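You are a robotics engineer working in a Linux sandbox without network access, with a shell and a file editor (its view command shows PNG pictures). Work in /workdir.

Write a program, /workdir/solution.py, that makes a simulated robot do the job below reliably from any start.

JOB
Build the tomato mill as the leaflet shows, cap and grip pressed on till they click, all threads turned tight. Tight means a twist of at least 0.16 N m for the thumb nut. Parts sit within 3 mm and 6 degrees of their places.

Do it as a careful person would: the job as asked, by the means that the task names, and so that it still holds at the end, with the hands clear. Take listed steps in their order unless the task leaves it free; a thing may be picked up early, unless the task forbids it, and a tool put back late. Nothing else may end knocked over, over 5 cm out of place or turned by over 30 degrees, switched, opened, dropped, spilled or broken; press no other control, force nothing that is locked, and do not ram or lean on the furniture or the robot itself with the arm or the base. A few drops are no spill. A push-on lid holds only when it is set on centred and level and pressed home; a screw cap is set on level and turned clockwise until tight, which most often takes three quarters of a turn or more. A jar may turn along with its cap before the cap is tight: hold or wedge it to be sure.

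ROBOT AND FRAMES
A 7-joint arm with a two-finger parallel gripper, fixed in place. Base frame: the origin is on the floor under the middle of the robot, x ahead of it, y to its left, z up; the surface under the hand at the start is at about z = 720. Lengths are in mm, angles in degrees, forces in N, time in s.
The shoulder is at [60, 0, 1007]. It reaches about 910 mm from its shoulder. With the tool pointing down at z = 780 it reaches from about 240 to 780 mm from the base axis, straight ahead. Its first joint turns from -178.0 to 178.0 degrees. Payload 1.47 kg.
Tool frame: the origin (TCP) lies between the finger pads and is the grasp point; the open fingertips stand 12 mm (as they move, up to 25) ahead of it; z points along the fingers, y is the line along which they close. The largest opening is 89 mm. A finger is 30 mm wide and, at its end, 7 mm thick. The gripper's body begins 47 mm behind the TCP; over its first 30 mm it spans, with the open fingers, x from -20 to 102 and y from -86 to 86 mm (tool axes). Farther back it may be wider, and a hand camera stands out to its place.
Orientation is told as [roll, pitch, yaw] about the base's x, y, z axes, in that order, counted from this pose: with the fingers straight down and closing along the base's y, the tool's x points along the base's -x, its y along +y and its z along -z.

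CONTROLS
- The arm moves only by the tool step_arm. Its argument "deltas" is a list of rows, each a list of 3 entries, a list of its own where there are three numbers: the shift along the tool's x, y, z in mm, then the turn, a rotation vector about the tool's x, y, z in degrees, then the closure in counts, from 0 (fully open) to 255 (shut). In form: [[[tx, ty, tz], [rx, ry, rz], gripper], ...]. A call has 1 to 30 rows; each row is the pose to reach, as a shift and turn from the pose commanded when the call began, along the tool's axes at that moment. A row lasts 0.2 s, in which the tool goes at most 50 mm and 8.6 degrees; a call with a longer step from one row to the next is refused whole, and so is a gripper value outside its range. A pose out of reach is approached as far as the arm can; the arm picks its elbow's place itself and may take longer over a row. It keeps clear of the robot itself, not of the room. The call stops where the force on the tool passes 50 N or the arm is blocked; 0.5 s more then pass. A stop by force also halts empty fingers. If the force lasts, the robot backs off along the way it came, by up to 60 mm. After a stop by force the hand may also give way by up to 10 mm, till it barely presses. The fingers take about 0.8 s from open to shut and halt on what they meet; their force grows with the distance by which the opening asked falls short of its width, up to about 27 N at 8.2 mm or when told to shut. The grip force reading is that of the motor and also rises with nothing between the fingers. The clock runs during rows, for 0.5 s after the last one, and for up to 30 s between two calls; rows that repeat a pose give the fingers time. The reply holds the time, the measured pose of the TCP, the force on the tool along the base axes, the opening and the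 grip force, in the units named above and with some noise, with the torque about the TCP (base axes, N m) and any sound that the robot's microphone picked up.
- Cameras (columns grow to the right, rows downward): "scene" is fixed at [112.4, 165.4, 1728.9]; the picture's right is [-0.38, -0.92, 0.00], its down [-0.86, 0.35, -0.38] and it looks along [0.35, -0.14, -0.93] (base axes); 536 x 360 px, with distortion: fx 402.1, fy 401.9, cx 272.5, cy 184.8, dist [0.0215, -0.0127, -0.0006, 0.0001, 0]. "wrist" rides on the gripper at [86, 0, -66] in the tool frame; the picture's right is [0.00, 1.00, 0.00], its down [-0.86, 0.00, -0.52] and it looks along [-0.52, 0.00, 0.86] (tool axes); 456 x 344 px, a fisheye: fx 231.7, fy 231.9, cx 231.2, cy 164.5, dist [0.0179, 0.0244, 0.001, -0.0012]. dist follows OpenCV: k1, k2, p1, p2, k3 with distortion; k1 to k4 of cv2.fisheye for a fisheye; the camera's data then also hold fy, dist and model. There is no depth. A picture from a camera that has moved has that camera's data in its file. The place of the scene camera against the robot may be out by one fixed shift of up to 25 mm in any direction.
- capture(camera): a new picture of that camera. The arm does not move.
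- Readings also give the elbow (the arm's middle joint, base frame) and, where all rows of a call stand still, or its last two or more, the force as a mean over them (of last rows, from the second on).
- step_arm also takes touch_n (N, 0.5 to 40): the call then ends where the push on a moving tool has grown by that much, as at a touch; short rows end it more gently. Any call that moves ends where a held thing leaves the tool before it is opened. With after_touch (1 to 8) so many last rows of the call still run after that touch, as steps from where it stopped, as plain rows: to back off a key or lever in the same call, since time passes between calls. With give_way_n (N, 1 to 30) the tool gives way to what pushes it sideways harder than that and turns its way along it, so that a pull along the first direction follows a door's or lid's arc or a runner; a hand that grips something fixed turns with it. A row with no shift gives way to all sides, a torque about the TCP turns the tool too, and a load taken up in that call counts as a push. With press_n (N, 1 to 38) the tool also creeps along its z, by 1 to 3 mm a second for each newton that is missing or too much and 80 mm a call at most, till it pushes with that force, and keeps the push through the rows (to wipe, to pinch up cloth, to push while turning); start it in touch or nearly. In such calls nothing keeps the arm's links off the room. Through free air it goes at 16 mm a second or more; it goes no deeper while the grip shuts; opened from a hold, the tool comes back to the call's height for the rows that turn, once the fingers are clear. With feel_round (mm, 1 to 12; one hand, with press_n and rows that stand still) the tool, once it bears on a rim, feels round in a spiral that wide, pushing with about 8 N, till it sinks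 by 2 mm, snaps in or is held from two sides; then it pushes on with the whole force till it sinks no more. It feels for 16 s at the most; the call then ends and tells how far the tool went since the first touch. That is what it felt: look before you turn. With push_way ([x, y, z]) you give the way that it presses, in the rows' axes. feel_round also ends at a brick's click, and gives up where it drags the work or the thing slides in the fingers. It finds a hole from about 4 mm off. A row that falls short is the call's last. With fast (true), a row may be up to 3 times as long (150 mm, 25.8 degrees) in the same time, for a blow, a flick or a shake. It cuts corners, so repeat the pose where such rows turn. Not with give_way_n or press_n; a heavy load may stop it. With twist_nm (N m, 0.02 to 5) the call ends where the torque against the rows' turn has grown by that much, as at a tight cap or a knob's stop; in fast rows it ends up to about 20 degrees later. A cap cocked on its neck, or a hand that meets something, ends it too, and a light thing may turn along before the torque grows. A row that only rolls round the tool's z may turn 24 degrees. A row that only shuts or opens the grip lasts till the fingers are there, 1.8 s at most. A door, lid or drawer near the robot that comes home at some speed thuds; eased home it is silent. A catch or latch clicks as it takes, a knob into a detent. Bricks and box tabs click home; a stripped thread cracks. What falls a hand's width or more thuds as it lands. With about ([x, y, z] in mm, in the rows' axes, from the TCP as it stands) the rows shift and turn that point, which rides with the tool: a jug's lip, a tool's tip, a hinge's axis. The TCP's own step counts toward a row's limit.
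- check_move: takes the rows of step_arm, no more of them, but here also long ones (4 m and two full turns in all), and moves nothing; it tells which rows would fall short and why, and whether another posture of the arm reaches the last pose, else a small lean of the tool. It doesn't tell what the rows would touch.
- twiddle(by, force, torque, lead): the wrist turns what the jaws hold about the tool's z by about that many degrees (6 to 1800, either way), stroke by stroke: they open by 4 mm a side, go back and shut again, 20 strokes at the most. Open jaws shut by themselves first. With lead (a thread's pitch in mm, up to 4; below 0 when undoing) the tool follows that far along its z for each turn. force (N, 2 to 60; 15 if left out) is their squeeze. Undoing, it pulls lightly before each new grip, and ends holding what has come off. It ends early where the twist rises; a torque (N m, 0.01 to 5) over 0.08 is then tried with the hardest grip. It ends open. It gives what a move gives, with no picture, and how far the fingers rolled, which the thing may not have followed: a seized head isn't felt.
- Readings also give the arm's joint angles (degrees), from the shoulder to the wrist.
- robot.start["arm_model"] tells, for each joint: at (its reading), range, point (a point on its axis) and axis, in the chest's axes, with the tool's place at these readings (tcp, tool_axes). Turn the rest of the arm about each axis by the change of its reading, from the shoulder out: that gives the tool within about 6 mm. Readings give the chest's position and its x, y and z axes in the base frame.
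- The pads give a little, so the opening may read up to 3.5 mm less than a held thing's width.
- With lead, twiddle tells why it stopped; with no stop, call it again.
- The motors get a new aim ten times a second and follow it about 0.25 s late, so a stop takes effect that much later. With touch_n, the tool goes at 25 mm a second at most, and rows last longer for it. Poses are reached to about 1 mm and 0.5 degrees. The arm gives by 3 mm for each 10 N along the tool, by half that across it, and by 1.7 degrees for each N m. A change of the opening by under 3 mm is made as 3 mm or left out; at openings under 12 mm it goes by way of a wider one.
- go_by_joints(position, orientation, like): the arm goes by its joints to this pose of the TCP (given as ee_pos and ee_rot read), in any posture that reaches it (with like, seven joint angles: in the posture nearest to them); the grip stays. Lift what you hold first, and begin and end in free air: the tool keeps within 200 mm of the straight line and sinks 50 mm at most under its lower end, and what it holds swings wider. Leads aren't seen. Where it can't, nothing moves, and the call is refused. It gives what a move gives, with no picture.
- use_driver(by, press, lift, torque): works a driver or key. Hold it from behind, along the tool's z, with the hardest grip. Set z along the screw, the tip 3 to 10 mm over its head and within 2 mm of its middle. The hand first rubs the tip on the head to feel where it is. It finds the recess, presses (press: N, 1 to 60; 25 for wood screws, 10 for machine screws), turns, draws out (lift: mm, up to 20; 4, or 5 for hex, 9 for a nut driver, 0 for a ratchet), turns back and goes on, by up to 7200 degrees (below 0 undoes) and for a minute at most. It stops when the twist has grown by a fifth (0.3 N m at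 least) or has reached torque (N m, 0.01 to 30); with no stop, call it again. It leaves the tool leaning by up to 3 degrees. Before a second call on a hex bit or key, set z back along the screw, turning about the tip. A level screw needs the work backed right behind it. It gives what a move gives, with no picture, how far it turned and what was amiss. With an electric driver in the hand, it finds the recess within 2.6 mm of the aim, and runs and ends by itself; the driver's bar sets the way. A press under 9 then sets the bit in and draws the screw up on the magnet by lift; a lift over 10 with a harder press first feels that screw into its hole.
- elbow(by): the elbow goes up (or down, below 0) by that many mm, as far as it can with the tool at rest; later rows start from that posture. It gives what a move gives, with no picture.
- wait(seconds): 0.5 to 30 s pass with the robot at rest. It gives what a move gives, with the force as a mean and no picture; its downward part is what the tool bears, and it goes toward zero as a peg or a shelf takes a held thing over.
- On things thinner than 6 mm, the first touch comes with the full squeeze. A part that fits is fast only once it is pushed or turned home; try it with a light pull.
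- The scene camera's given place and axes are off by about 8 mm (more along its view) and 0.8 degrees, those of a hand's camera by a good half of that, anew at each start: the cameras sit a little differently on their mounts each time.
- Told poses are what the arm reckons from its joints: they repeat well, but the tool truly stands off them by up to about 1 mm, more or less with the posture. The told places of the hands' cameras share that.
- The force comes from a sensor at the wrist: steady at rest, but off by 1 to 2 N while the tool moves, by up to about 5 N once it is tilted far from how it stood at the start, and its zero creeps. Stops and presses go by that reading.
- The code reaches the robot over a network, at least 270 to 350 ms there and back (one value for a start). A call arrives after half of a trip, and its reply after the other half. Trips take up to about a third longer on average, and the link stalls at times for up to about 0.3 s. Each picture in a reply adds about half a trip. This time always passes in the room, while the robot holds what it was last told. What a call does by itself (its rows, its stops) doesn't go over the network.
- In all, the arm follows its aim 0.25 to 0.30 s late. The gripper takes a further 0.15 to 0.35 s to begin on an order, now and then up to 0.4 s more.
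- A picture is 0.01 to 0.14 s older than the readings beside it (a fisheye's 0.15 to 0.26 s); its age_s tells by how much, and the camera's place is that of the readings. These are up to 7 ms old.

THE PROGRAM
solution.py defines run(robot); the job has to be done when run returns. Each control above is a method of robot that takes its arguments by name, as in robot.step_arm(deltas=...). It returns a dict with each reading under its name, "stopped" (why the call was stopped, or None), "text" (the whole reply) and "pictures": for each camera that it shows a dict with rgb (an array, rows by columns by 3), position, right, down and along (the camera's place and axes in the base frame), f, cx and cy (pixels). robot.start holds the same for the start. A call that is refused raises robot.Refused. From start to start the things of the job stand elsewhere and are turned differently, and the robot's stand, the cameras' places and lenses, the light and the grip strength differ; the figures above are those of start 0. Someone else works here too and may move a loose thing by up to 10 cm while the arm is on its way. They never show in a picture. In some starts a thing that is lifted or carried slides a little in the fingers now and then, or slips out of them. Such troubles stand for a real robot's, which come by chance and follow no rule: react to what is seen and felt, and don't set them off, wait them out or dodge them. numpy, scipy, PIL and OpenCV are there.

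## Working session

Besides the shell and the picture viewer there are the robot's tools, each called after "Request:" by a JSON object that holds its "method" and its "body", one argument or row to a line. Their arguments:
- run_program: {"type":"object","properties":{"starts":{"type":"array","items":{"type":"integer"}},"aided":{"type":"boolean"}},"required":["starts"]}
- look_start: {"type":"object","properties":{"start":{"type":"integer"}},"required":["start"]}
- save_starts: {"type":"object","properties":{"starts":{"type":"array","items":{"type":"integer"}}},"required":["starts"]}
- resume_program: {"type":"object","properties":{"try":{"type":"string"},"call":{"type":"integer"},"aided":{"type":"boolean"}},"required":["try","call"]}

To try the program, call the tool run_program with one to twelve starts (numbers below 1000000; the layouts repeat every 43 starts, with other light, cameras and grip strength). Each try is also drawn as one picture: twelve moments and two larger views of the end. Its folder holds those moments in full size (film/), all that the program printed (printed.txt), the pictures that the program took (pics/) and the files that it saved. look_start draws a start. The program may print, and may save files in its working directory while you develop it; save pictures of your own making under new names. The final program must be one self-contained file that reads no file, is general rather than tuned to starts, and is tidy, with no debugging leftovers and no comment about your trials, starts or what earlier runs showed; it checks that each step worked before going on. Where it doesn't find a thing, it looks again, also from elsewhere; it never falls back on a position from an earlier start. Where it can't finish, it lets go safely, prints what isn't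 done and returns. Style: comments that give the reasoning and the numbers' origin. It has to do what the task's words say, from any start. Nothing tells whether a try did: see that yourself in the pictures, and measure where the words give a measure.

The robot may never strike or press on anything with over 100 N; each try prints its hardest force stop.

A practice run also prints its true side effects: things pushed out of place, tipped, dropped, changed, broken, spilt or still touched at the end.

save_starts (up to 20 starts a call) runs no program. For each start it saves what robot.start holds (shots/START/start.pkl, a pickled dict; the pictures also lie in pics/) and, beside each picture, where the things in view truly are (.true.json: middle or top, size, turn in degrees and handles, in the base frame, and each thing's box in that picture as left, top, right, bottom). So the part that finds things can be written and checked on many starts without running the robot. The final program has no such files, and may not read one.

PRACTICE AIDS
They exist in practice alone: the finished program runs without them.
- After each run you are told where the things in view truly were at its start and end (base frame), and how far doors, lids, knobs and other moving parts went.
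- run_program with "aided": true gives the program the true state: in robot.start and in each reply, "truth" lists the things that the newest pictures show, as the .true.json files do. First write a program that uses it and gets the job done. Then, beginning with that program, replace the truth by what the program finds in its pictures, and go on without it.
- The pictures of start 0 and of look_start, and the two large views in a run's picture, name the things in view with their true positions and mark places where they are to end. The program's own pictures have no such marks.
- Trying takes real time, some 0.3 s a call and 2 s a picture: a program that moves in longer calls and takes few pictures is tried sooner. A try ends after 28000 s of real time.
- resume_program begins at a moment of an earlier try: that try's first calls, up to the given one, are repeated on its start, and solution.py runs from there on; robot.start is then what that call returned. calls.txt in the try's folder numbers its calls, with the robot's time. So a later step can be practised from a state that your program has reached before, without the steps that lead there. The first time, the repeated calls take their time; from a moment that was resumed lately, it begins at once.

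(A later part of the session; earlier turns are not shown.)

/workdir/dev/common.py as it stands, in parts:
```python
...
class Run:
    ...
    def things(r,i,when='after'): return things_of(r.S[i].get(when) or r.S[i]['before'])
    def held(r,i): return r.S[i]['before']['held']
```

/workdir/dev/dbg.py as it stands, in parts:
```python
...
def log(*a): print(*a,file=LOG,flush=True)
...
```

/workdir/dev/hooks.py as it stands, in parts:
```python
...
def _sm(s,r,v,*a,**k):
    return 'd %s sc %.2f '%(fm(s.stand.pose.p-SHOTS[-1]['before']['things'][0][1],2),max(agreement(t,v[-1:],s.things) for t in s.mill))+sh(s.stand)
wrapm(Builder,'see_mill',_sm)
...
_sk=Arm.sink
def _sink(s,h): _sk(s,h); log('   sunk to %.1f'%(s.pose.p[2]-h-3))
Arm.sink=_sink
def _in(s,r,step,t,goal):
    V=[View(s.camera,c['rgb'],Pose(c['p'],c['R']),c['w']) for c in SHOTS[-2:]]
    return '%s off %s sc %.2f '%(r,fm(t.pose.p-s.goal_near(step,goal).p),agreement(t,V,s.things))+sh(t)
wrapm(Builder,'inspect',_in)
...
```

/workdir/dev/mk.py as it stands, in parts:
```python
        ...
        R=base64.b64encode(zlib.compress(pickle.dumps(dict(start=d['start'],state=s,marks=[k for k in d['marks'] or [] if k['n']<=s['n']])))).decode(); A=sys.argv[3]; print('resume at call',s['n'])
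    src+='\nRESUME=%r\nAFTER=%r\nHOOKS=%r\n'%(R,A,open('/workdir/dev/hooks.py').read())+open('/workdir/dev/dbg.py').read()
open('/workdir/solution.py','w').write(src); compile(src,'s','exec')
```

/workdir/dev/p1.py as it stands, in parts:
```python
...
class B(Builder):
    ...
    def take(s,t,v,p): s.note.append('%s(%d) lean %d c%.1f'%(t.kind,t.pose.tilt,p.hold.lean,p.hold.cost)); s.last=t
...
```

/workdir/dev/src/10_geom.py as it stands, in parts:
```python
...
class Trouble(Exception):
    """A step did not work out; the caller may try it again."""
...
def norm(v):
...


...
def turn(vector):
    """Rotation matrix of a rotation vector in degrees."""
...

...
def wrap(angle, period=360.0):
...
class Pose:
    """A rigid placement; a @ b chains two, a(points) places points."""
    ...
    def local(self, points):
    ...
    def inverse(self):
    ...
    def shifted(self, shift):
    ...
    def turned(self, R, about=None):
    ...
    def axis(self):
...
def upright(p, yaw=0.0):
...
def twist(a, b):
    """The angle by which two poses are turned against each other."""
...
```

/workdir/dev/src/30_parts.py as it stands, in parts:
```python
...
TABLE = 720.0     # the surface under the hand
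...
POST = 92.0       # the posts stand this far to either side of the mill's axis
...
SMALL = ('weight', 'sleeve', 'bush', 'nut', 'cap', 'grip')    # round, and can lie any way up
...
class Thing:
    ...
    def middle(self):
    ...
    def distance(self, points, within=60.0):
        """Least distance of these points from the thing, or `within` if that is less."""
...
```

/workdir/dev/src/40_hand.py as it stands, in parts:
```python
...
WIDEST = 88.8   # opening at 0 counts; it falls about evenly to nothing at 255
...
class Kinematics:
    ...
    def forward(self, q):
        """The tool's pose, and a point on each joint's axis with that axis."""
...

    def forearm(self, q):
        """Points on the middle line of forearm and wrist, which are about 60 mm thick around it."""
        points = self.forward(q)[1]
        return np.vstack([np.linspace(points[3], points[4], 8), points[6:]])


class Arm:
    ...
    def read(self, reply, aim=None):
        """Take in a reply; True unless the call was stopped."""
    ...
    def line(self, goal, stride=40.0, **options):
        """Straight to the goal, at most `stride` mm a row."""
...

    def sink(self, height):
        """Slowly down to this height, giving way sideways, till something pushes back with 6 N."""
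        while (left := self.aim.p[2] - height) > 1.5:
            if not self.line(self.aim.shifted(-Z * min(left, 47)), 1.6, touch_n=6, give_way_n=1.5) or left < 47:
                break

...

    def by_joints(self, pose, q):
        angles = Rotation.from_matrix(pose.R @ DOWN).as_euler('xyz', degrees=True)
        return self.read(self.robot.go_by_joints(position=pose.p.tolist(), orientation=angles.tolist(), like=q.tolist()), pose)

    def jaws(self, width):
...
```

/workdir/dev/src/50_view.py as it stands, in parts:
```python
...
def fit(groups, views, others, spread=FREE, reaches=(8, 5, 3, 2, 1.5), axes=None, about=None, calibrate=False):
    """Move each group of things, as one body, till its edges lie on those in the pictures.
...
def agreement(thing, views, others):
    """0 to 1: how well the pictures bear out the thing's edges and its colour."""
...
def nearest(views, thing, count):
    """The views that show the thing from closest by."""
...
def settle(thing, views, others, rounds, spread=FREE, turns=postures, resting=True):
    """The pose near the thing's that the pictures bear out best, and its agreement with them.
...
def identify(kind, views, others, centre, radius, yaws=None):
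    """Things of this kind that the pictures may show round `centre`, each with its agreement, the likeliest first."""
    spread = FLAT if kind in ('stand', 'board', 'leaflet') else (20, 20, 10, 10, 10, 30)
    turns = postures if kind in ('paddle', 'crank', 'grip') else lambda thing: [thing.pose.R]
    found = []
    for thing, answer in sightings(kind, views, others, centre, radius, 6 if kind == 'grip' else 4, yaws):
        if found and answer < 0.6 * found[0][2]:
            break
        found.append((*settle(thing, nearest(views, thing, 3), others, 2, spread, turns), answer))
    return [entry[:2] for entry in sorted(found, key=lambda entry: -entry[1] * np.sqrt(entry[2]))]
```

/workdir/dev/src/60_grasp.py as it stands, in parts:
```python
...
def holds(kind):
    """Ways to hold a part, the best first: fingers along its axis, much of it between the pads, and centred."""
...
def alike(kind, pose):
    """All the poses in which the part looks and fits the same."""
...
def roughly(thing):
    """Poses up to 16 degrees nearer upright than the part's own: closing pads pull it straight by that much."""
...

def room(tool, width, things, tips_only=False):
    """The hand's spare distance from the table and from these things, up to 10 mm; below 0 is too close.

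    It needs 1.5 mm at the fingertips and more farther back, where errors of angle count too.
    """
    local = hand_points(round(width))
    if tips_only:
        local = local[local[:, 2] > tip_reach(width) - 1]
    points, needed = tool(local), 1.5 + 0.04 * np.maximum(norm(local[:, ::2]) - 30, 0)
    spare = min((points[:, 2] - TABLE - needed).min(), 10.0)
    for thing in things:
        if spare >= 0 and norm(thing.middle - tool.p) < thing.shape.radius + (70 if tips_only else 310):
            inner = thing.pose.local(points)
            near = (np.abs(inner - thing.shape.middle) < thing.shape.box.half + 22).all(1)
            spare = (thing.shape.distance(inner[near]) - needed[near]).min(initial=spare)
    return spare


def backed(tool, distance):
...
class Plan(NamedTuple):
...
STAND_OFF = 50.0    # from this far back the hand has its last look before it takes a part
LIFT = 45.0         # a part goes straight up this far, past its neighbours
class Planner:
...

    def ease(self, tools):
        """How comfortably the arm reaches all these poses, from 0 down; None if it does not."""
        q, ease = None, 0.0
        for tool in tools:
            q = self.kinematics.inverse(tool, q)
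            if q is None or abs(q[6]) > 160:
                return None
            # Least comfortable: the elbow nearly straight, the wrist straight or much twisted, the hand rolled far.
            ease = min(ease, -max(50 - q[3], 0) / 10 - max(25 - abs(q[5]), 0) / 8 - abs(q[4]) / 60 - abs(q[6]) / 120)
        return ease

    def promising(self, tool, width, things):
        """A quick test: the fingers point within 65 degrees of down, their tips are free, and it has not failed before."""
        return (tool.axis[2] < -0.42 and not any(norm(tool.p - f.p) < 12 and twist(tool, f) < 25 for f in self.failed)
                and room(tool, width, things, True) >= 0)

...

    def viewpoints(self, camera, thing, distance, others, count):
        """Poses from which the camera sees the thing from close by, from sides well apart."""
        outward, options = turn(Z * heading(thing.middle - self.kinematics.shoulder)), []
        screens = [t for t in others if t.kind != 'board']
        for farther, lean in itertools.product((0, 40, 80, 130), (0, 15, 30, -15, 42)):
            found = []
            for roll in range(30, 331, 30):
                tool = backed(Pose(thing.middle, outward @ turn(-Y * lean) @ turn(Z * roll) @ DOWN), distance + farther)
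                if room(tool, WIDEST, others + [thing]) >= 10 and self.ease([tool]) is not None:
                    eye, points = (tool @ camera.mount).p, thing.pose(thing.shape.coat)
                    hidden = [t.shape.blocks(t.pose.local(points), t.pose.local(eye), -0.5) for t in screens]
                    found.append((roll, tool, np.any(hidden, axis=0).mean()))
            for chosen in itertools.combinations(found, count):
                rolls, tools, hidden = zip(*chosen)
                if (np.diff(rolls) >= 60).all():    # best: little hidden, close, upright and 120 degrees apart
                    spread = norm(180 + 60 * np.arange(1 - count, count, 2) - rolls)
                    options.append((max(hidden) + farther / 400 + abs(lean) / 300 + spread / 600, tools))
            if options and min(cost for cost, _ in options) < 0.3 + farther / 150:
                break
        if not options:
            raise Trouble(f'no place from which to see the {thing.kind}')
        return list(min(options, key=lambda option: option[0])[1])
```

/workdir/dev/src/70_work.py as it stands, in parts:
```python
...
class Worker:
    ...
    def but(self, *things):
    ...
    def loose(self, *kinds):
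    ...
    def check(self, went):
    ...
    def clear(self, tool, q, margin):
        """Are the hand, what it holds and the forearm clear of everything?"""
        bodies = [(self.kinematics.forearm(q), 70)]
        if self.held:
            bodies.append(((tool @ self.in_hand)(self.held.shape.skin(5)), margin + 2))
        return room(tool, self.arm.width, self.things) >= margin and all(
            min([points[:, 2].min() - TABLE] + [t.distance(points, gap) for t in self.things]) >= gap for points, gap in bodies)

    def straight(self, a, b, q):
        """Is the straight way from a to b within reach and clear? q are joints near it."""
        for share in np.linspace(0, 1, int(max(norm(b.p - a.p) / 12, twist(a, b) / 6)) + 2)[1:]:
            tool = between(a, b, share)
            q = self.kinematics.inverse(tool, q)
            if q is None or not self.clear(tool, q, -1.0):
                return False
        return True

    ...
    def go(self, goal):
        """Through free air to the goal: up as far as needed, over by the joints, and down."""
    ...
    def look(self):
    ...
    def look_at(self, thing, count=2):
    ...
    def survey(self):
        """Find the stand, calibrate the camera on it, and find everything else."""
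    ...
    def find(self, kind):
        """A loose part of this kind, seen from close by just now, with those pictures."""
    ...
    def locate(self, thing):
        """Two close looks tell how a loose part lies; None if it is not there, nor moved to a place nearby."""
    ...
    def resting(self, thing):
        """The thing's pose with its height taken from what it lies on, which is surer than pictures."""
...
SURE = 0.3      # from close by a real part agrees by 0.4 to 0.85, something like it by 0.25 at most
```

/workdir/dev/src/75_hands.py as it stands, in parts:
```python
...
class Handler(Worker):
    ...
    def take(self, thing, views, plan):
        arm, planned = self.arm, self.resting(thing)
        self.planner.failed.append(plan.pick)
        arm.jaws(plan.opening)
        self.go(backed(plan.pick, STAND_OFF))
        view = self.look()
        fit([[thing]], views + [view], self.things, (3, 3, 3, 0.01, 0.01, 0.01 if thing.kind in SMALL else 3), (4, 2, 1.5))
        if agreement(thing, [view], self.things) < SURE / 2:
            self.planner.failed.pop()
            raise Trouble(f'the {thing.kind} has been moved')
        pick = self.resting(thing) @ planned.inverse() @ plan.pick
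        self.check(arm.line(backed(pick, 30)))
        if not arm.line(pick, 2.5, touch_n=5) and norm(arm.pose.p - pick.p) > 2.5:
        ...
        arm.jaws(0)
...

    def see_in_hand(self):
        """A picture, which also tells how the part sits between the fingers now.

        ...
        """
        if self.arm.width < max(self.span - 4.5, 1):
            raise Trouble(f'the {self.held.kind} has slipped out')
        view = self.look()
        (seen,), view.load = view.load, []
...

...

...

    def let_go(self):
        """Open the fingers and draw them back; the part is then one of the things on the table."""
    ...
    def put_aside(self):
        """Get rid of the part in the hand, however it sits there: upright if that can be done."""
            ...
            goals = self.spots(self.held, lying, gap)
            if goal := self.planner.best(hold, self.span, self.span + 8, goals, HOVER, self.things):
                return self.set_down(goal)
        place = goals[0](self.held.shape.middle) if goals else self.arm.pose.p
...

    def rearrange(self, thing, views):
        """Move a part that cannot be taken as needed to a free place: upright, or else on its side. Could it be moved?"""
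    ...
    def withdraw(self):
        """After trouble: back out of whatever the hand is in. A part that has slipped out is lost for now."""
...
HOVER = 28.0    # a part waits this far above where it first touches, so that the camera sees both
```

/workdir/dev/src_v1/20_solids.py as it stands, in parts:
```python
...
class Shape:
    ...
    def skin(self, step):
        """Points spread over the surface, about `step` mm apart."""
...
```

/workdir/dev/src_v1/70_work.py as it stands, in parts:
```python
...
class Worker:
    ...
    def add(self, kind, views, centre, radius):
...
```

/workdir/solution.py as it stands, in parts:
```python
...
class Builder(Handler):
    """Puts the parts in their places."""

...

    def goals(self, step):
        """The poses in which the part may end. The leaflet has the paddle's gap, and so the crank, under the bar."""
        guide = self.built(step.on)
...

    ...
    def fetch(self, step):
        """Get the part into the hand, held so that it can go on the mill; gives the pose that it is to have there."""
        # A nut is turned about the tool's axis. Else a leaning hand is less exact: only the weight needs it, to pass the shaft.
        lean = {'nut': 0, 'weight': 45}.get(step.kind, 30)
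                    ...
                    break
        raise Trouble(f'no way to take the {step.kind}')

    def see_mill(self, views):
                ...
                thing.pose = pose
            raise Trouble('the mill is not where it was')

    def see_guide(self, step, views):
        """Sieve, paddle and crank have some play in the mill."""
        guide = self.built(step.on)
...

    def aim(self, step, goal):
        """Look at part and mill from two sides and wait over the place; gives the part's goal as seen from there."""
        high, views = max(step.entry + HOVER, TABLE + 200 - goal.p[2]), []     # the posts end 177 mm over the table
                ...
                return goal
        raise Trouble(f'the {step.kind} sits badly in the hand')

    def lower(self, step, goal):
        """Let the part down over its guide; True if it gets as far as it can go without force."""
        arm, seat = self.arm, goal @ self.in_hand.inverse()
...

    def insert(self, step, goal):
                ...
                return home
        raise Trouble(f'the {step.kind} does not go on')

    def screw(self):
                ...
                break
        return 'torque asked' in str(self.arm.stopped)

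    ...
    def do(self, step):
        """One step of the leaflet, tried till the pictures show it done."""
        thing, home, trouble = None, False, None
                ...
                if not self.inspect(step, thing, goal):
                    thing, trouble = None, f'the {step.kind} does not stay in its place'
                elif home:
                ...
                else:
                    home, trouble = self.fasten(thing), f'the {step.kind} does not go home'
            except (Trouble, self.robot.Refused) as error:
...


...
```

View /workdir/v/a.png

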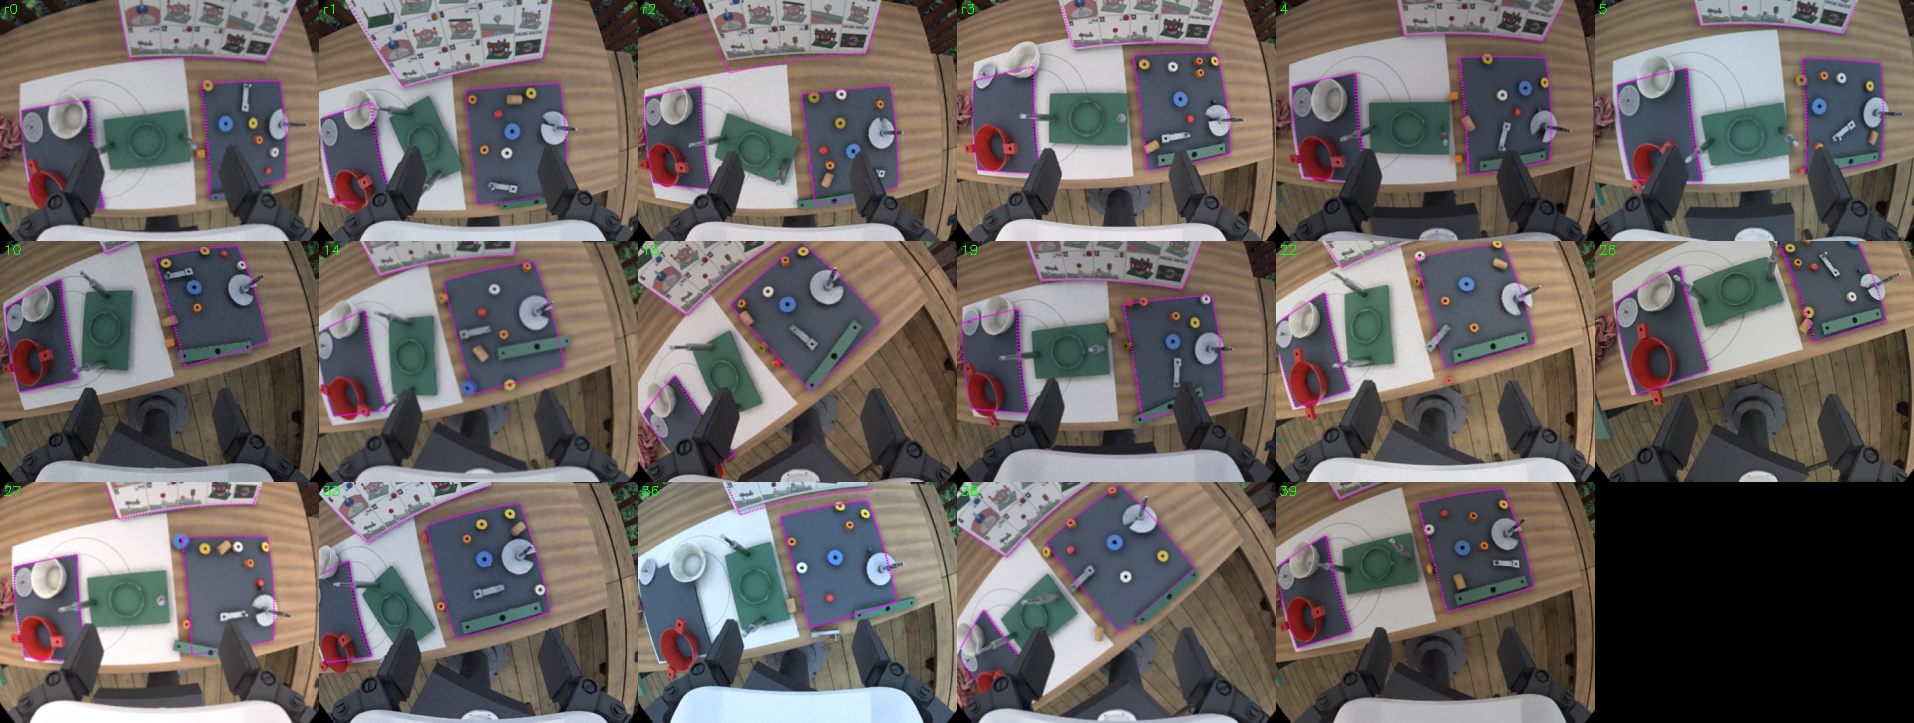

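```bash
cd /workdir/dev; cat > ed.py <<'E'
def sub(f,a,b):
    import glob
    f=glob.glob('/workdir/dev/src/%s*.py'%f)[0]
    s=open(f).read(); assert s.count(a)==1,(f,a,s.count(a)); open(f,'w').write(s.replace(a,b))
def span(f,a,z,b):
    """replace from a up to (not including) z"""
    import glob
    f=glob.glob('/workdir/dev/src/%s*.py'%f)[0]
    s=open(f).read(); assert s.count(a)==1,(f,a,s.count(a)); i=s.index(a); j=s.index(z,i+1) if z else len(s); open(f,'w').write(s[:i]+b+s[j:])
E
python - <<'E'
from ed import *
span('50',"        found.append((*settle(thing, nearest(views, thing, 3)",None,'''        thing, score = settle(thing, nearest(views, thing, 3), others, 2, spread, turns)
        if not any(t.kind == kind and norm(t.middle - thing.middle) < thing.shape.radius / 2 for t in others):
            found.append((thing, score, answer))
    return [entry[:2] for entry in sorted(found, key=lambda entry: -entry[1] * np.sqrt(entry[2]))]


''')
# arm
span('40',"    def sink(self, height):","    def by_joints",'''    def sink(self, seat, up):
        """Slowly down along this line to 3 mm past the seat, giving way sideways, till something pushes back with 6 N."""
        while (left := (self.aim.p - seat.p) @ up + 3) > 1.5:
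            if not self.line(self.aim.shifted(-up * min(left, 47)), 1.6, touch_n=6, give_way_n=1.5) or left < 47:
                break

    def press(self, force, rows, up, **options):
        """Push down along this line with this force."""
        return self.step([self.aim] * rows, press_n=force, push_way=(-up @ self.aim.R).tolist(), **options)

''')
sub('40','''    def forearm(self, q):
        """Points on the middle line of forearm and wrist, which are about 60 mm thick around it."""
        points = self.forward(q)[1]
        return np.vstack([np.linspace(points[3], points[4], 8), points[6:]])
''','''    def clear(self, q, things, gap=70.0):
        """Are forearm and wrist, which are about 60 mm thick round their middle line, clear of everything?"""
        points = self.forward(q)[1]
        points = np.vstack([np.linspace(points[3], points[4], 8), points[6:]])
        return points[:, 2].min() - TABLE >= gap and all(t.distance(points, gap) >= gap for t in things)
''')
span('70',"        bodies = [(self.kinematics.forearm(q), 70)]","    def straight",'''        if self.held:
            points, gap = (tool @ self.in_hand)(self.held.shape.skin(5)), margin + 2
            if points[:, 2].min() - TABLE < gap or any(t.distance(points, gap) < gap for t in self.things):
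                return False
        return room(tool, self.arm.width, self.things) >= margin and self.kinematics.clear(q, self.things)

''')
sub('60','''    def ease(self, tools):''','''    def ease(self, tools, things):''')
sub('60','''            if q is None or abs(q[6]) > 160:''','''            if q is None or abs(q[6]) > 160 or not self.kinematics.clear(q, things, 78):''')
span('60',"    def promising(","    def viewpoints",'''    def promising(self, tool, width, things, least):
        """A quick test: the fingers point within 65 degrees of down, their tips are free, and it has not failed before."""
        return (tool.axis[2] < -0.42 and not any(norm(tool.p - f.p) < 12 and twist(tool, f) < 25 for f in self.failed)
                and room(tool, width, things, True) >= least)

    def rate(self, tool, width, opening, rise, things, least):
        """How good a place this is to take or leave a part that goes `rise` mm straight up.

        None if it is out of reach, or if the hand has less than `least` to spare there.
        """
        if not self.promising(tool, width, things, least) or (spare := room(tool, opening, things)) < least:
            return None
        ease = self.ease([tool, tool.shifted(Z * rise), backed(tool, STAND_OFF)], things)
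        if ease is None:
            return None
        way = [(backed(tool, d), opening) for d in (10, 22, 35, STAND_OFF)]
        way += [(tool.shifted(Z * h), width) for h in np.linspace(0, rise, 4)]
        for pose, gap in way:
            if (spare := min(spare, room(pose, gap, things))) < least:
                return None
        return ease + min(spare, 6) / 3

    def best(self, tool, width, opening, poses, rise, things, least):
        """The best of these poses for a part that is held by `tool`, or None."""
        rated = [(self.rate(pose @ tool, width, opening, rise, things, least), pose) for pose in poses]
        return max((pair for pair in rated if pair[0] is not None), key=lambda pair: pair[0], default=(0, None))[1]

    def plan(self, choice, kind, starts, goals, rise, others):
        """The best of these holds with which the part can be taken at a start and set down at a goal; or None."""
        alone, hopeless = Thing(kind, Pose(Z * 2 * TABLE)), set()
        ranked = sorted((hold.cost + extra, k, least) for k, hold in enumerate(choice) for least, extra in ((1.2, 0), (0, 0.6)))
        for _, k, least in ranked:      # a hold that leaves next to no room counts as a worse one
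            hold = choice[k]
            if k in hopeless or not (any(self.promising(start @ hold.tool, hold.width, others, 0) for start in starts) and any(
                    room(goal @ hold.tool, hold.width, others) >= 0 for goal in goals[::len(goals) // 9 + 1])):
                hopeless.add(k)
                continue
            for opening in np.minimum(max(hold.width, 10) + np.array([15, 8]), WIDEST):
                if all(room(backed(alone.pose @ hold.tool, d), opening, [alone]) > -0.5 for d in (0, 15, 30)):
                    start = self.best(hold.tool, hold.width, opening, starts, LIFT, others, least)
                    if start:
                        goal = self.best(hold.tool, hold.width, hold.width + 8, goals, rise, others, least)
                        if goal:
                            return Plan(hold, start @ hold.tool, opening, goal)
                        break
        return None

''')
sub('60',"self.ease([tool]) is not None","self.ease([tool], others) is not None")
sub('60',"        if spare >= 0 and norm(thing.middle","        if spare >= TOUCHING and norm(thing.middle")
sub('60','''def room(tool, width, things, tips_only=False):''','''TOUCHING = -1.5     # with this much to spare the fingertips just touch


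def room(tool, width, things, tips_only=False):''')
sub('75',"goals, HOVER, self.things):\n                return","goals, HOVER, self.things, 0):\n                return")
sub('75',"goals, HOVER, self.things):\n            return","goals, HOVER, self.things, 0):\n            return")
sub('75','''        if self.arm.width < max(self.span - 4.5, 1):
            raise Trouble(f'the {self.held.kind} has slipped out')
        view = self.look()''','''        self.check_grip()
        view = self.look()''')
sub('75','''    def see_in_hand(self):''','''    def check_grip(self):
        if self.held and self.arm.width < max(self.span - 4.5, 1):
            kind, self.held = self.held.kind, None
            raise Trouble(f'the {kind} has slipped out')

    def see_in_hand(self):''')
E
cat > src/80_build.py <<'E'
# ---------------------------------------------------------------- the leaflet's steps

class Step(NamedTuple):
    kind: str
    on: str             # the part that guides it
    height: float       # of its origin over the table
    entry: float        # this far above its place it first meets its guide
    aside: float = 0    # from the guide's axis
    proud: float = 0    # it stays this far above its place till it is turned or pressed home


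STEPS = [Step('bowl', 'stand', 12, 5), Step('hopper', 'stand', 67.4, 60), Step('sieve', 'hopper', 70.6, 12),
         Step('paddle', 'sieve', 73.8, 20), Step('weight', 'paddle', 107.8, 91),
         Step('sleeve', 'stand', 133, 44, -POST), Step('sleeve', 'stand', 133, 44, POST),
         Step('bar', 'stand', 153, 45), Step('bush', 'paddle', 153.4, 45),
         Step('nut', 'stand', 163, 14, -POST, 8), Step('nut', 'stand', 163, 14, POST, 8),
         Step('crank', 'paddle', 175, 24), Step('cap', 'paddle', 189.5, 10, 0, 2), Step('grip', 'crank', 183.2, 25, 60, 4)]


class Builder(Handler):
    """Puts the parts in their places."""

    def built(self, kind):
        return next(thing for thing in self.mill if thing.kind == kind)

    def goals(self, step):
        """The poses in which the part may end. The leaflet has the paddle's gap, and so the crank, under the bar."""
        guide = self.built(step.on).pose
        period = {'paddle': 180, 'hopper': 180, 'bar': 180, 'crank': 360}.get(step.kind, 15)
        if step.kind == 'grip':     # the crank droops on its square, and its pin with it
            place = guide @ Pose((step.aside, 0, 8.2))
        else:
            place = upright([*guide(X * step.aside)[:2], self.stand.pose.p[2] + step.height],
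                            (guide if step.kind == 'crank' else self.stand.pose).yaw)
        return [place @ upright((0, 0, 0), a) for a in range(0, 360, period)]

    def goal_near(self, step, pose):
        return min(self.goals(step), key=lambda goal: twist(goal, pose))

    def fit_holds(self, kind):
        """A nut is turned about the tool's axis. Else a leaning hand is less exact: only the weight needs it, to pass the shaft."""
        lean = {'nut': 0, 'weight': 45}.get(kind, 30)
        return [hold for hold in holds(kind) if abs(hold.lean) <= lean and (lean or norm(hold.tool.p[:2]) < 0.1)]

    def fetch(self, step):
        """Get the part into the hand, held so that it can go on the mill; gives the pose that it is to have there."""
        for _ in range(5):
            thing, views = self.find(step.kind)
            placed = Thing(thing.kind, self.resting(thing))
            for starts in [alike(thing.kind, placed.pose)] + [roughly(placed)] * (thing.kind not in SMALL):
                plan = self.planner.plan(self.fit_holds(step.kind), step.kind, starts, self.goals(step),
                                         step.entry + HOVER, self.but(thing))
                if plan:
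                    self.take(thing, views, plan)
                    return plan.goal
            if not self.rearrange(thing, views):
                near = [t for t in self.loose() if t is not thing and t.distance(thing.middle[None]) < 60]
                near.sort(key=lambda t: t.distance(thing.middle[None]))
                if not any((views := self.locate(other)) and self.rearrange(other, views) for other in near):
                    self.planner.failed.clear()
                    break
        raise Trouble(f'no way to take the {step.kind}')

    def see_mill(self, views):
        """Bring the mill as a whole onto the pictures. It is taken to be where it was, unless they clearly say otherwise."""
        before, fits = [thing.pose for thing in self.mill], []
        for spread, reaches in (((0.15, 0.15, 0.08, 0.001, 0.001, 0.1), (3, 2, 1.5)),
                                ((5, 5, 0.08, 0.001, 0.001, 3), (12, 9, 6, 4, 3, 2, 1.5))):
            fit([self.mill], views, self.things, spread, reaches)
            fits.append((max(agreement(thing, views[-1:], self.things) for thing in self.mill[:3]), [t.pose for t in self.mill]))
            if fits[0][0] > 2 * SURE:
                break
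        score, poses = fits[-1] if fits[-1][0] > fits[0][0] + 0.1 else fits[0]
        for thing, pose in zip(self.mill, poses if score > SURE else before):
            thing.pose = pose
        if score <= SURE:
            raise Trouble('the mill is not where it was')

    def see_guide(self, step, views):
        """Sieve, paddle and crank have some play in the mill."""
        guide = self.built(step.on)
        if step.on in ('sieve', 'paddle', 'crank'):
            spread = (0.3, 0.3, 0.05, 0.1, 2 if step.on == 'crank' else 0.1, 4)
            fit([[guide]], views, self.things, spread, (5, 3, 2, 1.5), guide.pose.R, guide.pose.p)

    def aim(self, step, goal):
        """Look at part and mill from two sides and wait over the place; gives the part's goal as seen from there."""
        high, views = max(step.entry + HOVER, TABLE + 200 - goal.p[2]), []     # the posts end 177 mm over the table
        aside = [(goal @ self.in_hand.inverse()).turned(turn(Z * a), goal.p).shifted(Z * high) for a in (70, -70, 45, -45, 0)]
        aside = [(ease - k // 2, tool) for k, tool in enumerate(aside) if (ease := self.planner.ease([tool], self.things)) is not None
                 and self.clear(tool, self.kinematics.inverse(tool), 7)]
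        for _, tool in sorted(aside, key=lambda pair: -pair[0])[:1]:
            self.go(tool)
            views.append(self.see_in_hand())
            self.see_mill(views)
        for _ in range(3):
            for goals in ([self.goal_near(step, goal)], self.goals(step)):
                goal = self.planner.best(self.in_hand.inverse(), self.span, self.span + 6, goals, step.entry, self.things, TOUCHING)
                if goal:
                    break
            if goal is None or step.kind == 'nut' and (self.in_hand.tilt < 177 or norm(self.in_hand.p[:2]) > 2):
                break
            tool = goal @ self.in_hand.inverse()
            self.go(tool.shifted(goal.axis * (step.entry + HOVER)))
            views = views[:1] + [self.see_in_hand()]
            self.see_mill(views)
            self.see_guide(step, views)
            goal = self.goal_near(step, goal)
            seen = goal @ self.in_hand.inverse()
            if norm(seen.p - tool.p) < 3 and twist(seen, tool) < 2.5:
                return goal
        raise Trouble(f'the {step.kind} sits badly in the hand')

    def lower(self, step, goal):
        """Let the part down over its guide; True if it gets as far as it can go without force."""
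        arm, seat, up = self.arm, goal @ self.in_hand.inverse(), goal.axis
        self.check(arm.line(seat.shifted(up * (step.entry + 5))))
        heights = [np.inf] * 2
        while True:
            arm.sink(seat, up)
            self.check_grip()
            heights.append((arm.pose.p - seat.p) @ up)
            if heights[-1] < step.proud + 3:
                return True
            if heights[-1] > heights[-3] - 4:       # two goes at it have brought nothing
                break
            arm.press(8, 2, up, feel_round=3)
        self.check(arm.line(arm.aim.shifted(up * (step.entry + HOVER - heights[-1])), 2.5, touch_n=12))
        return False

    def insert(self, step, goal):
        """Put the part in the hand on the mill; True if it is tight or has clicked, where it has to."""
        for _ in range(3):
            goal = self.aim(step, goal)
            if self.lower(step, goal):
                return self.fasten(step, goal)
        raise Trouble(f'the {step.kind} does not go on')

    def fasten(self, step, goal):
        """Turn or press the part in the hand home if it needs that, and let go of it; True if that was felt or heard."""
        home = self.screw() if step.kind == 'nut' else self.snap(goal.axis) if step.proud else True
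        if step.kind in ('crank', 'grip') and home:
            self.align(self.built('crank').pose if step.kind == 'grip' else goal)
        self.let_go()
        return home

    def screw(self):
        """Some 6.5 turns of the 1.25 mm thread, up to half as much again as the twist that counts as tight."""
        for _ in range(6):
            if not self.arm.read(self.robot.twiddle(by=1440, force=15, torque=0.24, lead=1.25)):
                break
        return 'torque asked' in str(self.arm.stopped)

    def snap(self, up):
        """Press harder and harder till the click, then ease off: the arm has given by a good 10 mm by then."""
        for force in (12, 18, 24, 30, 36):
            self.arm.press(force, 8, up)
            if clicked := 'snap' in self.arm.text or 'click' in self.arm.text:
                break
        self.arm.press(1.5, 10, up)
        return clicked

    def align(self, crank):
        """Swing the crank, with the paddle, along the bar."""
        off, paddle = wrap(crank.yaw - self.stand.pose.yaw, 180), self.built('paddle')
        if abs(off) > 2:
            self.arm.line(self.arm.aim.turned(turn(-Z * off), paddle.pose.p), 2.5, touch_n=8)
            for thing in self.mill:
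                if thing.kind in ('paddle', 'crank'):
                    thing.pose = thing.pose.turned(turn(-Z * off), paddle.pose.p)

    def inspect(self, step, thing):
        """How high over its place is the part? None if it is not on its guide: then it is loose again, or lost."""
        self.things = self.but(thing)
        thing.pose = self.goal_near(step, thing.pose)
        self.arm.jaws(WIDEST)
        views = self.look_at(thing)
        self.things.append(thing)
        self.see_mill(views)
        self.see_guide(step, views) if step.kind == 'grip' else None
        goal, fits = self.goal_near(step, thing.pose), []
        spread = (2, 2, 2, 0.02, 3 if step.kind == 'crank' else 0.02, 0.02 if step.kind in SMALL else 4)
        for height in np.arange(0, step.proud + 1, 4):
            thing.pose = goal @ Pose(Z * height)
            fit([[thing]], views, self.things, spread, (6, 4, 3, 2, 1.5), goal.R, goal.p)
            fits.append((agreement(thing, views, self.things), thing.pose))
        score, thing.pose = max(fits, key=lambda pair: pair[0])
        off = goal.local(thing.pose.p)
        if score > SURE and norm(off[:2]) < 2.6 and -2.6 < off[2] < step.proud + 2.6:
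            return off[2]
        best, score = settle(thing, views, self.things, 3, resting=False)
        thing.pose = best.pose
        if score < SURE:
            self.things.remove(thing)
        return None

    def regrip(self, step, thing):
        """Take hold again of a part that is on its guide but not home."""
        place = alike(thing.kind, thing.pose)
        plan = self.planner.plan(self.fit_holds(thing.kind), thing.kind, place, place, 0, self.but(thing))
        if not plan:
            raise Trouble(f'no way to take the {thing.kind} again')
        self.grasp(thing, plan.pick, plan)
        return plan.goal

    def do(self, step):
        """One step of the leaflet, tried till the pictures show it done."""
        thing, home, trouble = None, False, None
        self.planner.failed.clear()
        for _ in range(10):
            try:
                if self.held:
                    thing = None
                    self.put_aside()
                if thing is None:
                    goal = self.fetch(step)
                    thing, home = self.held, not step.proud
                    home = self.insert(step, goal)
                height = self.inspect(step, thing)
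                if height is None:
                    thing, trouble = None, f'the {step.kind} does not stay in its place'
                elif home and height < 2.6:
                    return self.mill.append(thing)
                else:
                    trouble = f'the {step.kind} does not go home'
                    home = self.fasten(step, self.regrip(step, thing))
            except (Trouble, self.robot.Refused) as error:
                trouble = error
                self.withdraw()
        raise Trouble(trouble)


def run(robot):
    builder = Builder(robot)
    builder.survey()
    for step in STEPS:
        builder.do(step)
E
python - <<'E'
from ed import *
span('75',"        pick = self.resting(thing) @ planned.inverse() @ plan.pick","    def check_grip",'''        self.grasp(thing, self.resting(thing) @ planned.inverse() @ plan.pick, plan)
        self.planner.failed.pop()
        if thing.kind == 'paddle' and planned.tilt < 3:     # it stood on a peg, which is as grey as the board
            self.things.append(Thing('peg', planned))
        self.check(arm.line(arm.aim.shifted(Z * LIFT), 10))

    def grasp(self, thing, pick, plan):
        arm = self.arm
        if norm(backed(pick, STAND_OFF).p - arm.aim.p) > 10 or twist(pick, arm.aim) > 10:
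            arm.jaws(plan.opening)
            self.go(backed(pick, STAND_OFF))
        self.check(arm.line(backed(pick, 30)))
        if not arm.line(pick, 2.5, touch_n=5) and norm(arm.pose.p - pick.p) > 2.5:
            raise Trouble(f'the fingers met something on their way to the {thing.kind}')
        arm.jaws(0)
        if not max(plan.hold.width - 4.5, 1) < arm.width < plan.hold.width + 3:
            arm.jaws(plan.opening)
            raise Trouble(f'the fingers did not close on the {thing.kind}')
        # The pads centre the part between them; a round wall they centre along their width too.
        missed = arm.pose.local(pick.p) * [thing.kind not in ('bowl', 'hopper'), 0, 1]
        self.held, self.in_hand, self.span = thing, plan.hold.tool.inverse().shifted(missed), arm.width
        self.things.remove(thing)

''')
s=open('hooks.py').read()
s=s.replace("def _sink(s,h): _sk(s,h); log('   sunk to %.1f'%(s.pose.p[2]-h-3))","def _sink(s,h,up): _sk(s,h,up); log('   sunk to %.1f'%((s.pose.p-h.p)@up))")
s=s.replace("def _in(s,r,step,t,goal):","def _in(s,r,step,t):").replace("s.goal_near(step,goal).p),agreement","s.goal_near(step,t.pose).p),agreement").replace("return '%s off %s sc %.2f '%(r,","return '%s off %s sc %.2f '%(r is not None,")
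s=s.replace("max(agreement(t,v[-1:],s.things) for t in s.mill))","max(agreement(t,v[-1:],s.things) for t in s.mill[:3]))")
open('hooks.py','w').write(s)
E
python mk.py
```

```text
(no output)
```

Request:
{"method": "run_program", "body": {
  "starts": [0,1,2,4],
  "aided": true
}}

```text
start 0: the program ran to its end; ended at 1768 s after 640 calls; force stops 0; side effects: none; picture: runs/015_start0/film.png
truly, at the start (base frame, mm): mill stand middle [476.0, 1.0, 808.0], turned -88.0 degrees; catch bowl middle [558.0, 201.0, 755.0], turned 176.0 degrees; red hopper middle [344.0, 305.0, 762.0], turned -165.0 degrees; sieve disc middle [539.0, 367.0, 741.0], turned -90.0 degrees; mill paddle middle [481.0, -390.0, 792.0], turned -3.0 degrees; press weight middle [501.0, -210.0, 738.0], turned 106.0 degrees; orange sleeve middle [428.0, -138.0, 729.0], turned -3.0 degrees; orange sleeve middle [445.0, -310.0, 740.0], turned 53.0 degrees; bridge bar middle [282.0, -265.0, 732.0], turned -99.0 degrees; flanged bush middle [400.0, -367.0, 740.0], turned -22.0 degrees; mill crank middle [568.0, -281.0, 747.0], turned -13.0 degrees; thumb nut middle [605.0, -171.0, 737.0], turned -168.0 degrees; thumb nut middle [494.0, -295.0, 737.0], turned -64.0 degrees; red cap middle [344.0, -346.0, 738.0], turned 161.0 degrees; wooden grip middle [382.0, -205.0, 741.0], turned 119.0 degrees; mill parts board middle [454.0, -295.0, 733.0], turned -90.0 degrees
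truly, at the end (base frame, mm): mill stand middle [476.0, 0.0, 808.0], turned -88.0 degrees; catch bowl middle [475.0, 1.0, 757.0], turned -125.0 degrees; red hopper middle [476.0, 0.0, 820.0], turned -88.0 degrees; sieve disc middle [477.0, -2.0, 802.0], turned -131.0 degrees; mill paddle middle [477.0, -1.0, 856.0], turned 84.0 degrees; press weight middle [477.0, -1.0, 836.0], turned 127.0 degrees; orange sleeve middle [473.0, 92.0, 863.0], turned -20.0 degrees; orange sleeve middle [480.0, -92.0, 863.0], turned 86.0 degrees; bridge bar middle [476.0, 0.0, 878.0], turned -88.0 degrees; flanged bush middle [477.0, 0.0, 884.0], turned 14.0 degrees; mill crank middle [480.0, 29.0, 911.0], turned 84.0 degrees; thumb nut middle [473.0, 92.0, 890.0], turned 49.0 degrees; thumb nut middle [479.0, -92.0, 890.0], turned 148.0 degrees; red cap middle [477.0, -1.0, 919.0], turned -145.0 degrees; wooden grip middle [485.0, 59.0, 922.0], turned -102.0 degrees; hopper board middle [440.0, 287.0, 725.0], turned -90.0 degrees
    else: _run(Spy(robot))
          ~~~~^^^^^^^^^^^^
  File "solution.py", line 1609, in run
    builder.do(step)
    ~~~~~~~~~~^^^^^^
  File "solution.py", line 1644, in g
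    t0=time.process_time(); r=f(self,*a,**k); s=after(self,r,*a,**k)
                              ~^^^^^^^^^^^^^
  File "solution.py", line 1602, in do
    raise Trouble(trouble)
<run_path>.Trouble: the grip does not go home

start 1: the program ran to its end; ended at 917 s after 318 calls; force stops 0; side effects: none; picture: runs/015_start1/film.png
truly, at the start (base frame, mm): mill stand middle [485.0, 123.0, 808.0], turned -159.0 degrees; catch bowl middle [593.0, 307.0, 755.0], turned -175.0 degrees; red hopper middle [348.0, 380.0, 762.0], turned -64.0 degrees; sieve disc middle [535.0, 502.0, 741.0], turned -85.0 degrees; mill paddle middle [492.0, -232.0, 792.0], turned 69.0 degrees; press weight middle [495.0, -115.0, 738.0], turned -90.0 degrees; orange sleeve middle [585.0, -22.0, 740.0], turned 76.0 degrees; orange sleeve middle [456.0, -40.0, 740.0], turned -50.0 degrees; bridge bar middle [284.0, -175.0, 731.0], turned 88.0 degrees; flanged bush middle [442.0, -96.0, 740.0], turned 64.0 degrees; mill crank middle [347.0, -79.0, 747.0], turned 73.0 degrees; thumb nut middle [392.0, -225.0, 737.0], turned -164.0 degrees; thumb nut middle [589.0, -176.0, 737.0], turned -35.0 degrees; red cap middle [542.0, -84.0, 738.0], turned 77.0 degrees; wooden grip middle [576.0, -129.0, 741.0], turned 88.0 degrees; hopper board middle [442.0, 414.0, 725.0], turned -85.0 degrees
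truly, at the end (base frame, mm): mill stand middle [485.0, 123.0, 808.0], turned -159.0 degrees; catch bowl middle [485.0, 125.0, 757.0], turned 160.0 degrees; red hopper middle [485.0, 124.0, 820.0], turned -159.0 degrees; sieve disc middle [486.0, 124.0, 802.0], turned -141.0 degrees; mill paddle middle [486.0, 124.0, 856.0], turned -159.0 degrees; press weight middle [486.0, 124.0, 836.0], turned -74.0 degrees; orange sleeve middle [399.0, 90.0, 863.0], turned -19.0 degrees; bridge bar middle [485.0, 123.0, 878.0], turned -159.0 degrees; flanged bush middle [486.0, 124.0, 884.0], turned 93.0 degrees; mill crank middle [347.0, -79.0, 747.0], turned 73.0 degrees; thumb nut middle [399.0, 90.0, 890.0], turned 83.0 degrees; thumb nut middle [589.0, -176.0, 737.0], turned -35.0 degrees; red cap middle [542.0, -84.0, 738.0], turned 77.0 degrees; wooden grip middle [574.0, -129.0, 741.0], turned 174.0 degrees; mill parts board middle [455.0, -140.0, 733.0], turned -90.0 degrees; hopper board middle [442.0, 414.0, 725.0], turned -85.0 degrees
run(Spy(robot))
          ~~~~^^^^^^^^^^^^
  File "solution.py", line 1609, in run
    builder.do(step)
    ~~~~~~~~~~^^^^^^
  File "solution.py", line 1644, in g
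    t0=time.process_time(); r=f(self,*a,**k); s=after(self,r,*a,**k)
                              ~^^^^^^^^^^^^^
  File "solution.py", line 1602, in do
    raise Trouble(trouble)
<run_path>.Trouble: it found no way there; nothing moved

start 2: the program ran to its end; ended at 1331 s after 444 calls; force stops 0; side effects: none; picture: runs/015_start2/film.png
truly, at the start (base frame, mm): mill stand middle [464.0, 88.0, 808.0], turned -114.0 degrees; catch bowl middle [607.0, 320.0, 755.0], turned -135.0 degrees; red hopper middle [427.0, 388.0, 762.0], turned -90.0 degrees; sieve disc middle [602.0, 467.0, 741.0], turned -90.0 degrees; mill paddle middle [483.0, -268.0, 793.0], turned 15.0 degrees; press weight middle [439.0, -181.0, 738.0], turned 23.0 degrees; orange sleeve middle [559.0, -272.0, 740.0], turned -48.0 degrees; orange sleeve middle [408.0, -114.0, 740.0], turned -101.0 degrees; bridge bar middle [295.0, -123.0, 735.0], turned 91.0 degrees; flanged bush middle [593.0, -160.0, 740.0], turned 44.0 degrees; mill crank middle [367.0, -241.0, 747.0], turned 72.0 degrees; thumb nut middle [591.0, -87.0, 737.0], turned 150.0 degrees; thumb nut middle [518.0, -150.0, 737.0], turned 138.0 degrees; red cap middle [449.0, -100.0, 738.0], turned -115.0 degrees; wooden grip middle [367.0, -107.0, 741.0], turned 67.0 degrees; mill parts board middle [449.0, -197.0, 733.0], turned -88.0 degrees
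truly, at the end (base frame, mm): mill stand middle [464.0, 88.0, 808.0], turned -114.0 degrees; red hopper middle [465.0, 88.0, 820.0], turned -114.0 degrees; sieve disc middle [465.0, 88.0, 802.0], turned -129.0 degrees; mill paddle middle [465.0, 88.0, 856.0], turned -117.0 degrees; press weight middle [465.0, 89.0, 836.0], turned 68.0 degrees; bridge bar middle [465.0, 87.0, 878.0], turned -114.0 degrees; flanged bush middle [465.0, 88.0, 884.0], turned 84.0 degrees; mill crank middle [452.0, 61.0, 911.0], turned -117.0 degrees; thumb nut middle [501.0, 172.0, 890.0], turned 15.0 degrees; thumb nut middle [427.0, 4.0, 890.0], turned -6.0 degrees; red cap middle [465.0, 88.0, 919.0], turned -92.0 degrees; wooden grip middle [438.0, 35.0, 921.0], turned -77.0 degrees; mill parts board middle [449.0, -197.0, 733.0], turned -88.0 degrees; mill leaflet middle [820.0, -53.0, 853.0], turned -92.0 degrees; hopper board middle [502.0, 388.0, 725.0], turned -90.0 degrees

start 4: the program ran to its end; ended at 702 s after 279 calls; force stops 0; side effects: none; picture: runs/015_start4/film.png
truly, at the start (base frame, mm): mill stand middle [439.0, 49.0, 808.0], turned 85.0 degrees; catch bowl middle [536.0, 261.0, 755.0], turned -91.0 degrees; red hopper middle [371.0, 328.0, 762.0], turned -91.0 degrees; sieve disc middle [547.0, 407.0, 741.0], turned -91.0 degrees; mill paddle middle [412.0, -335.0, 792.0], turned 155.0 degrees; press weight middle [522.0, -276.0, 738.0], turned 180.0 degrees; orange sleeve middle [513.0, -77.0, 729.0], turned 3.0 degrees; orange sleeve middle [345.0, -76.0, 729.0], turned 8.0 degrees; bridge bar middle [320.0, -240.0, 735.0], turned -90.0 degrees; flanged bush middle [506.0, -203.0, 740.0], turned -122.0 degrees; mill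 crank middle [395.0, -204.0, 747.0], turned 163.0 degrees; thumb nut middle [604.0, -174.0, 737.0], turned -62.0 degrees; thumb nut middle [536.0, -346.0, 737.0], turned 77.0 degrees; red cap middle [458.0, -248.0, 738.0], turned -77.0 degrees; wooden grip middle [440.0, -108.0, 741.0], turned -58.0 degrees; mill parts board middle [455.0, -240.0, 733.0], turned -90.0 degrees
truly, at the end (base frame, mm): mill stand middle [439.0, 49.0, 808.0], turned 85.0 degrees; catch bowl middle [438.0, 49.0, 757.0], turned -40.0 degrees; red hopper middle [439.0, 50.0, 820.0], turned -95.0 degrees; orange sleeve middle [513.0, -77.0, 729.0], turned 3.0 degrees; orange sleeve middle [345.0, -76.0, 729.0], turned 8.0 degrees; bridge bar middle [348.0, 379.0, 735.0], turned 60.0 degrees; flanged bush middle [506.0, -208.0, 740.0], turned -122.0 degrees; mill crank middle [395.0, -204.0, 747.0], turned 163.0 degrees; thumb nut middle [604.0, -174.0, 737.0], turned -62.0 degrees; thumb nut middle [536.0, -346.0, 737.0], turned 77.0 degrees; red cap middle [458.0, -248.0, 738.0], turned -77.0 degrees; mill parts board middle [455.0, -240.0, 733.0], turned -90.0 degrees; hopper board middle [446.0, 328.0, 725.0], turned -91.0 degrees; mill leaflet middle [779.0, -174.0, 853.0], turned -93.0 degrees
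    else: _run(Spy(robot))
          ~~~~^^^^^^^^^^^^
  File "solution.py", line 1609, in run
    builder.do(step)
    ~~~~~~~~~~^^^^^^
  File "solution.py", line 1644, in g
    t0=time.process_time(); r=f(self,*a,**k); s=after(self,r,*a,**k)
                              ~^^^^^^^^^^^^^
  File "solution.py", line 1602, in do
    raise Trouble(trouble)
<run_path>.Trouble: no way to take the sleeve
```

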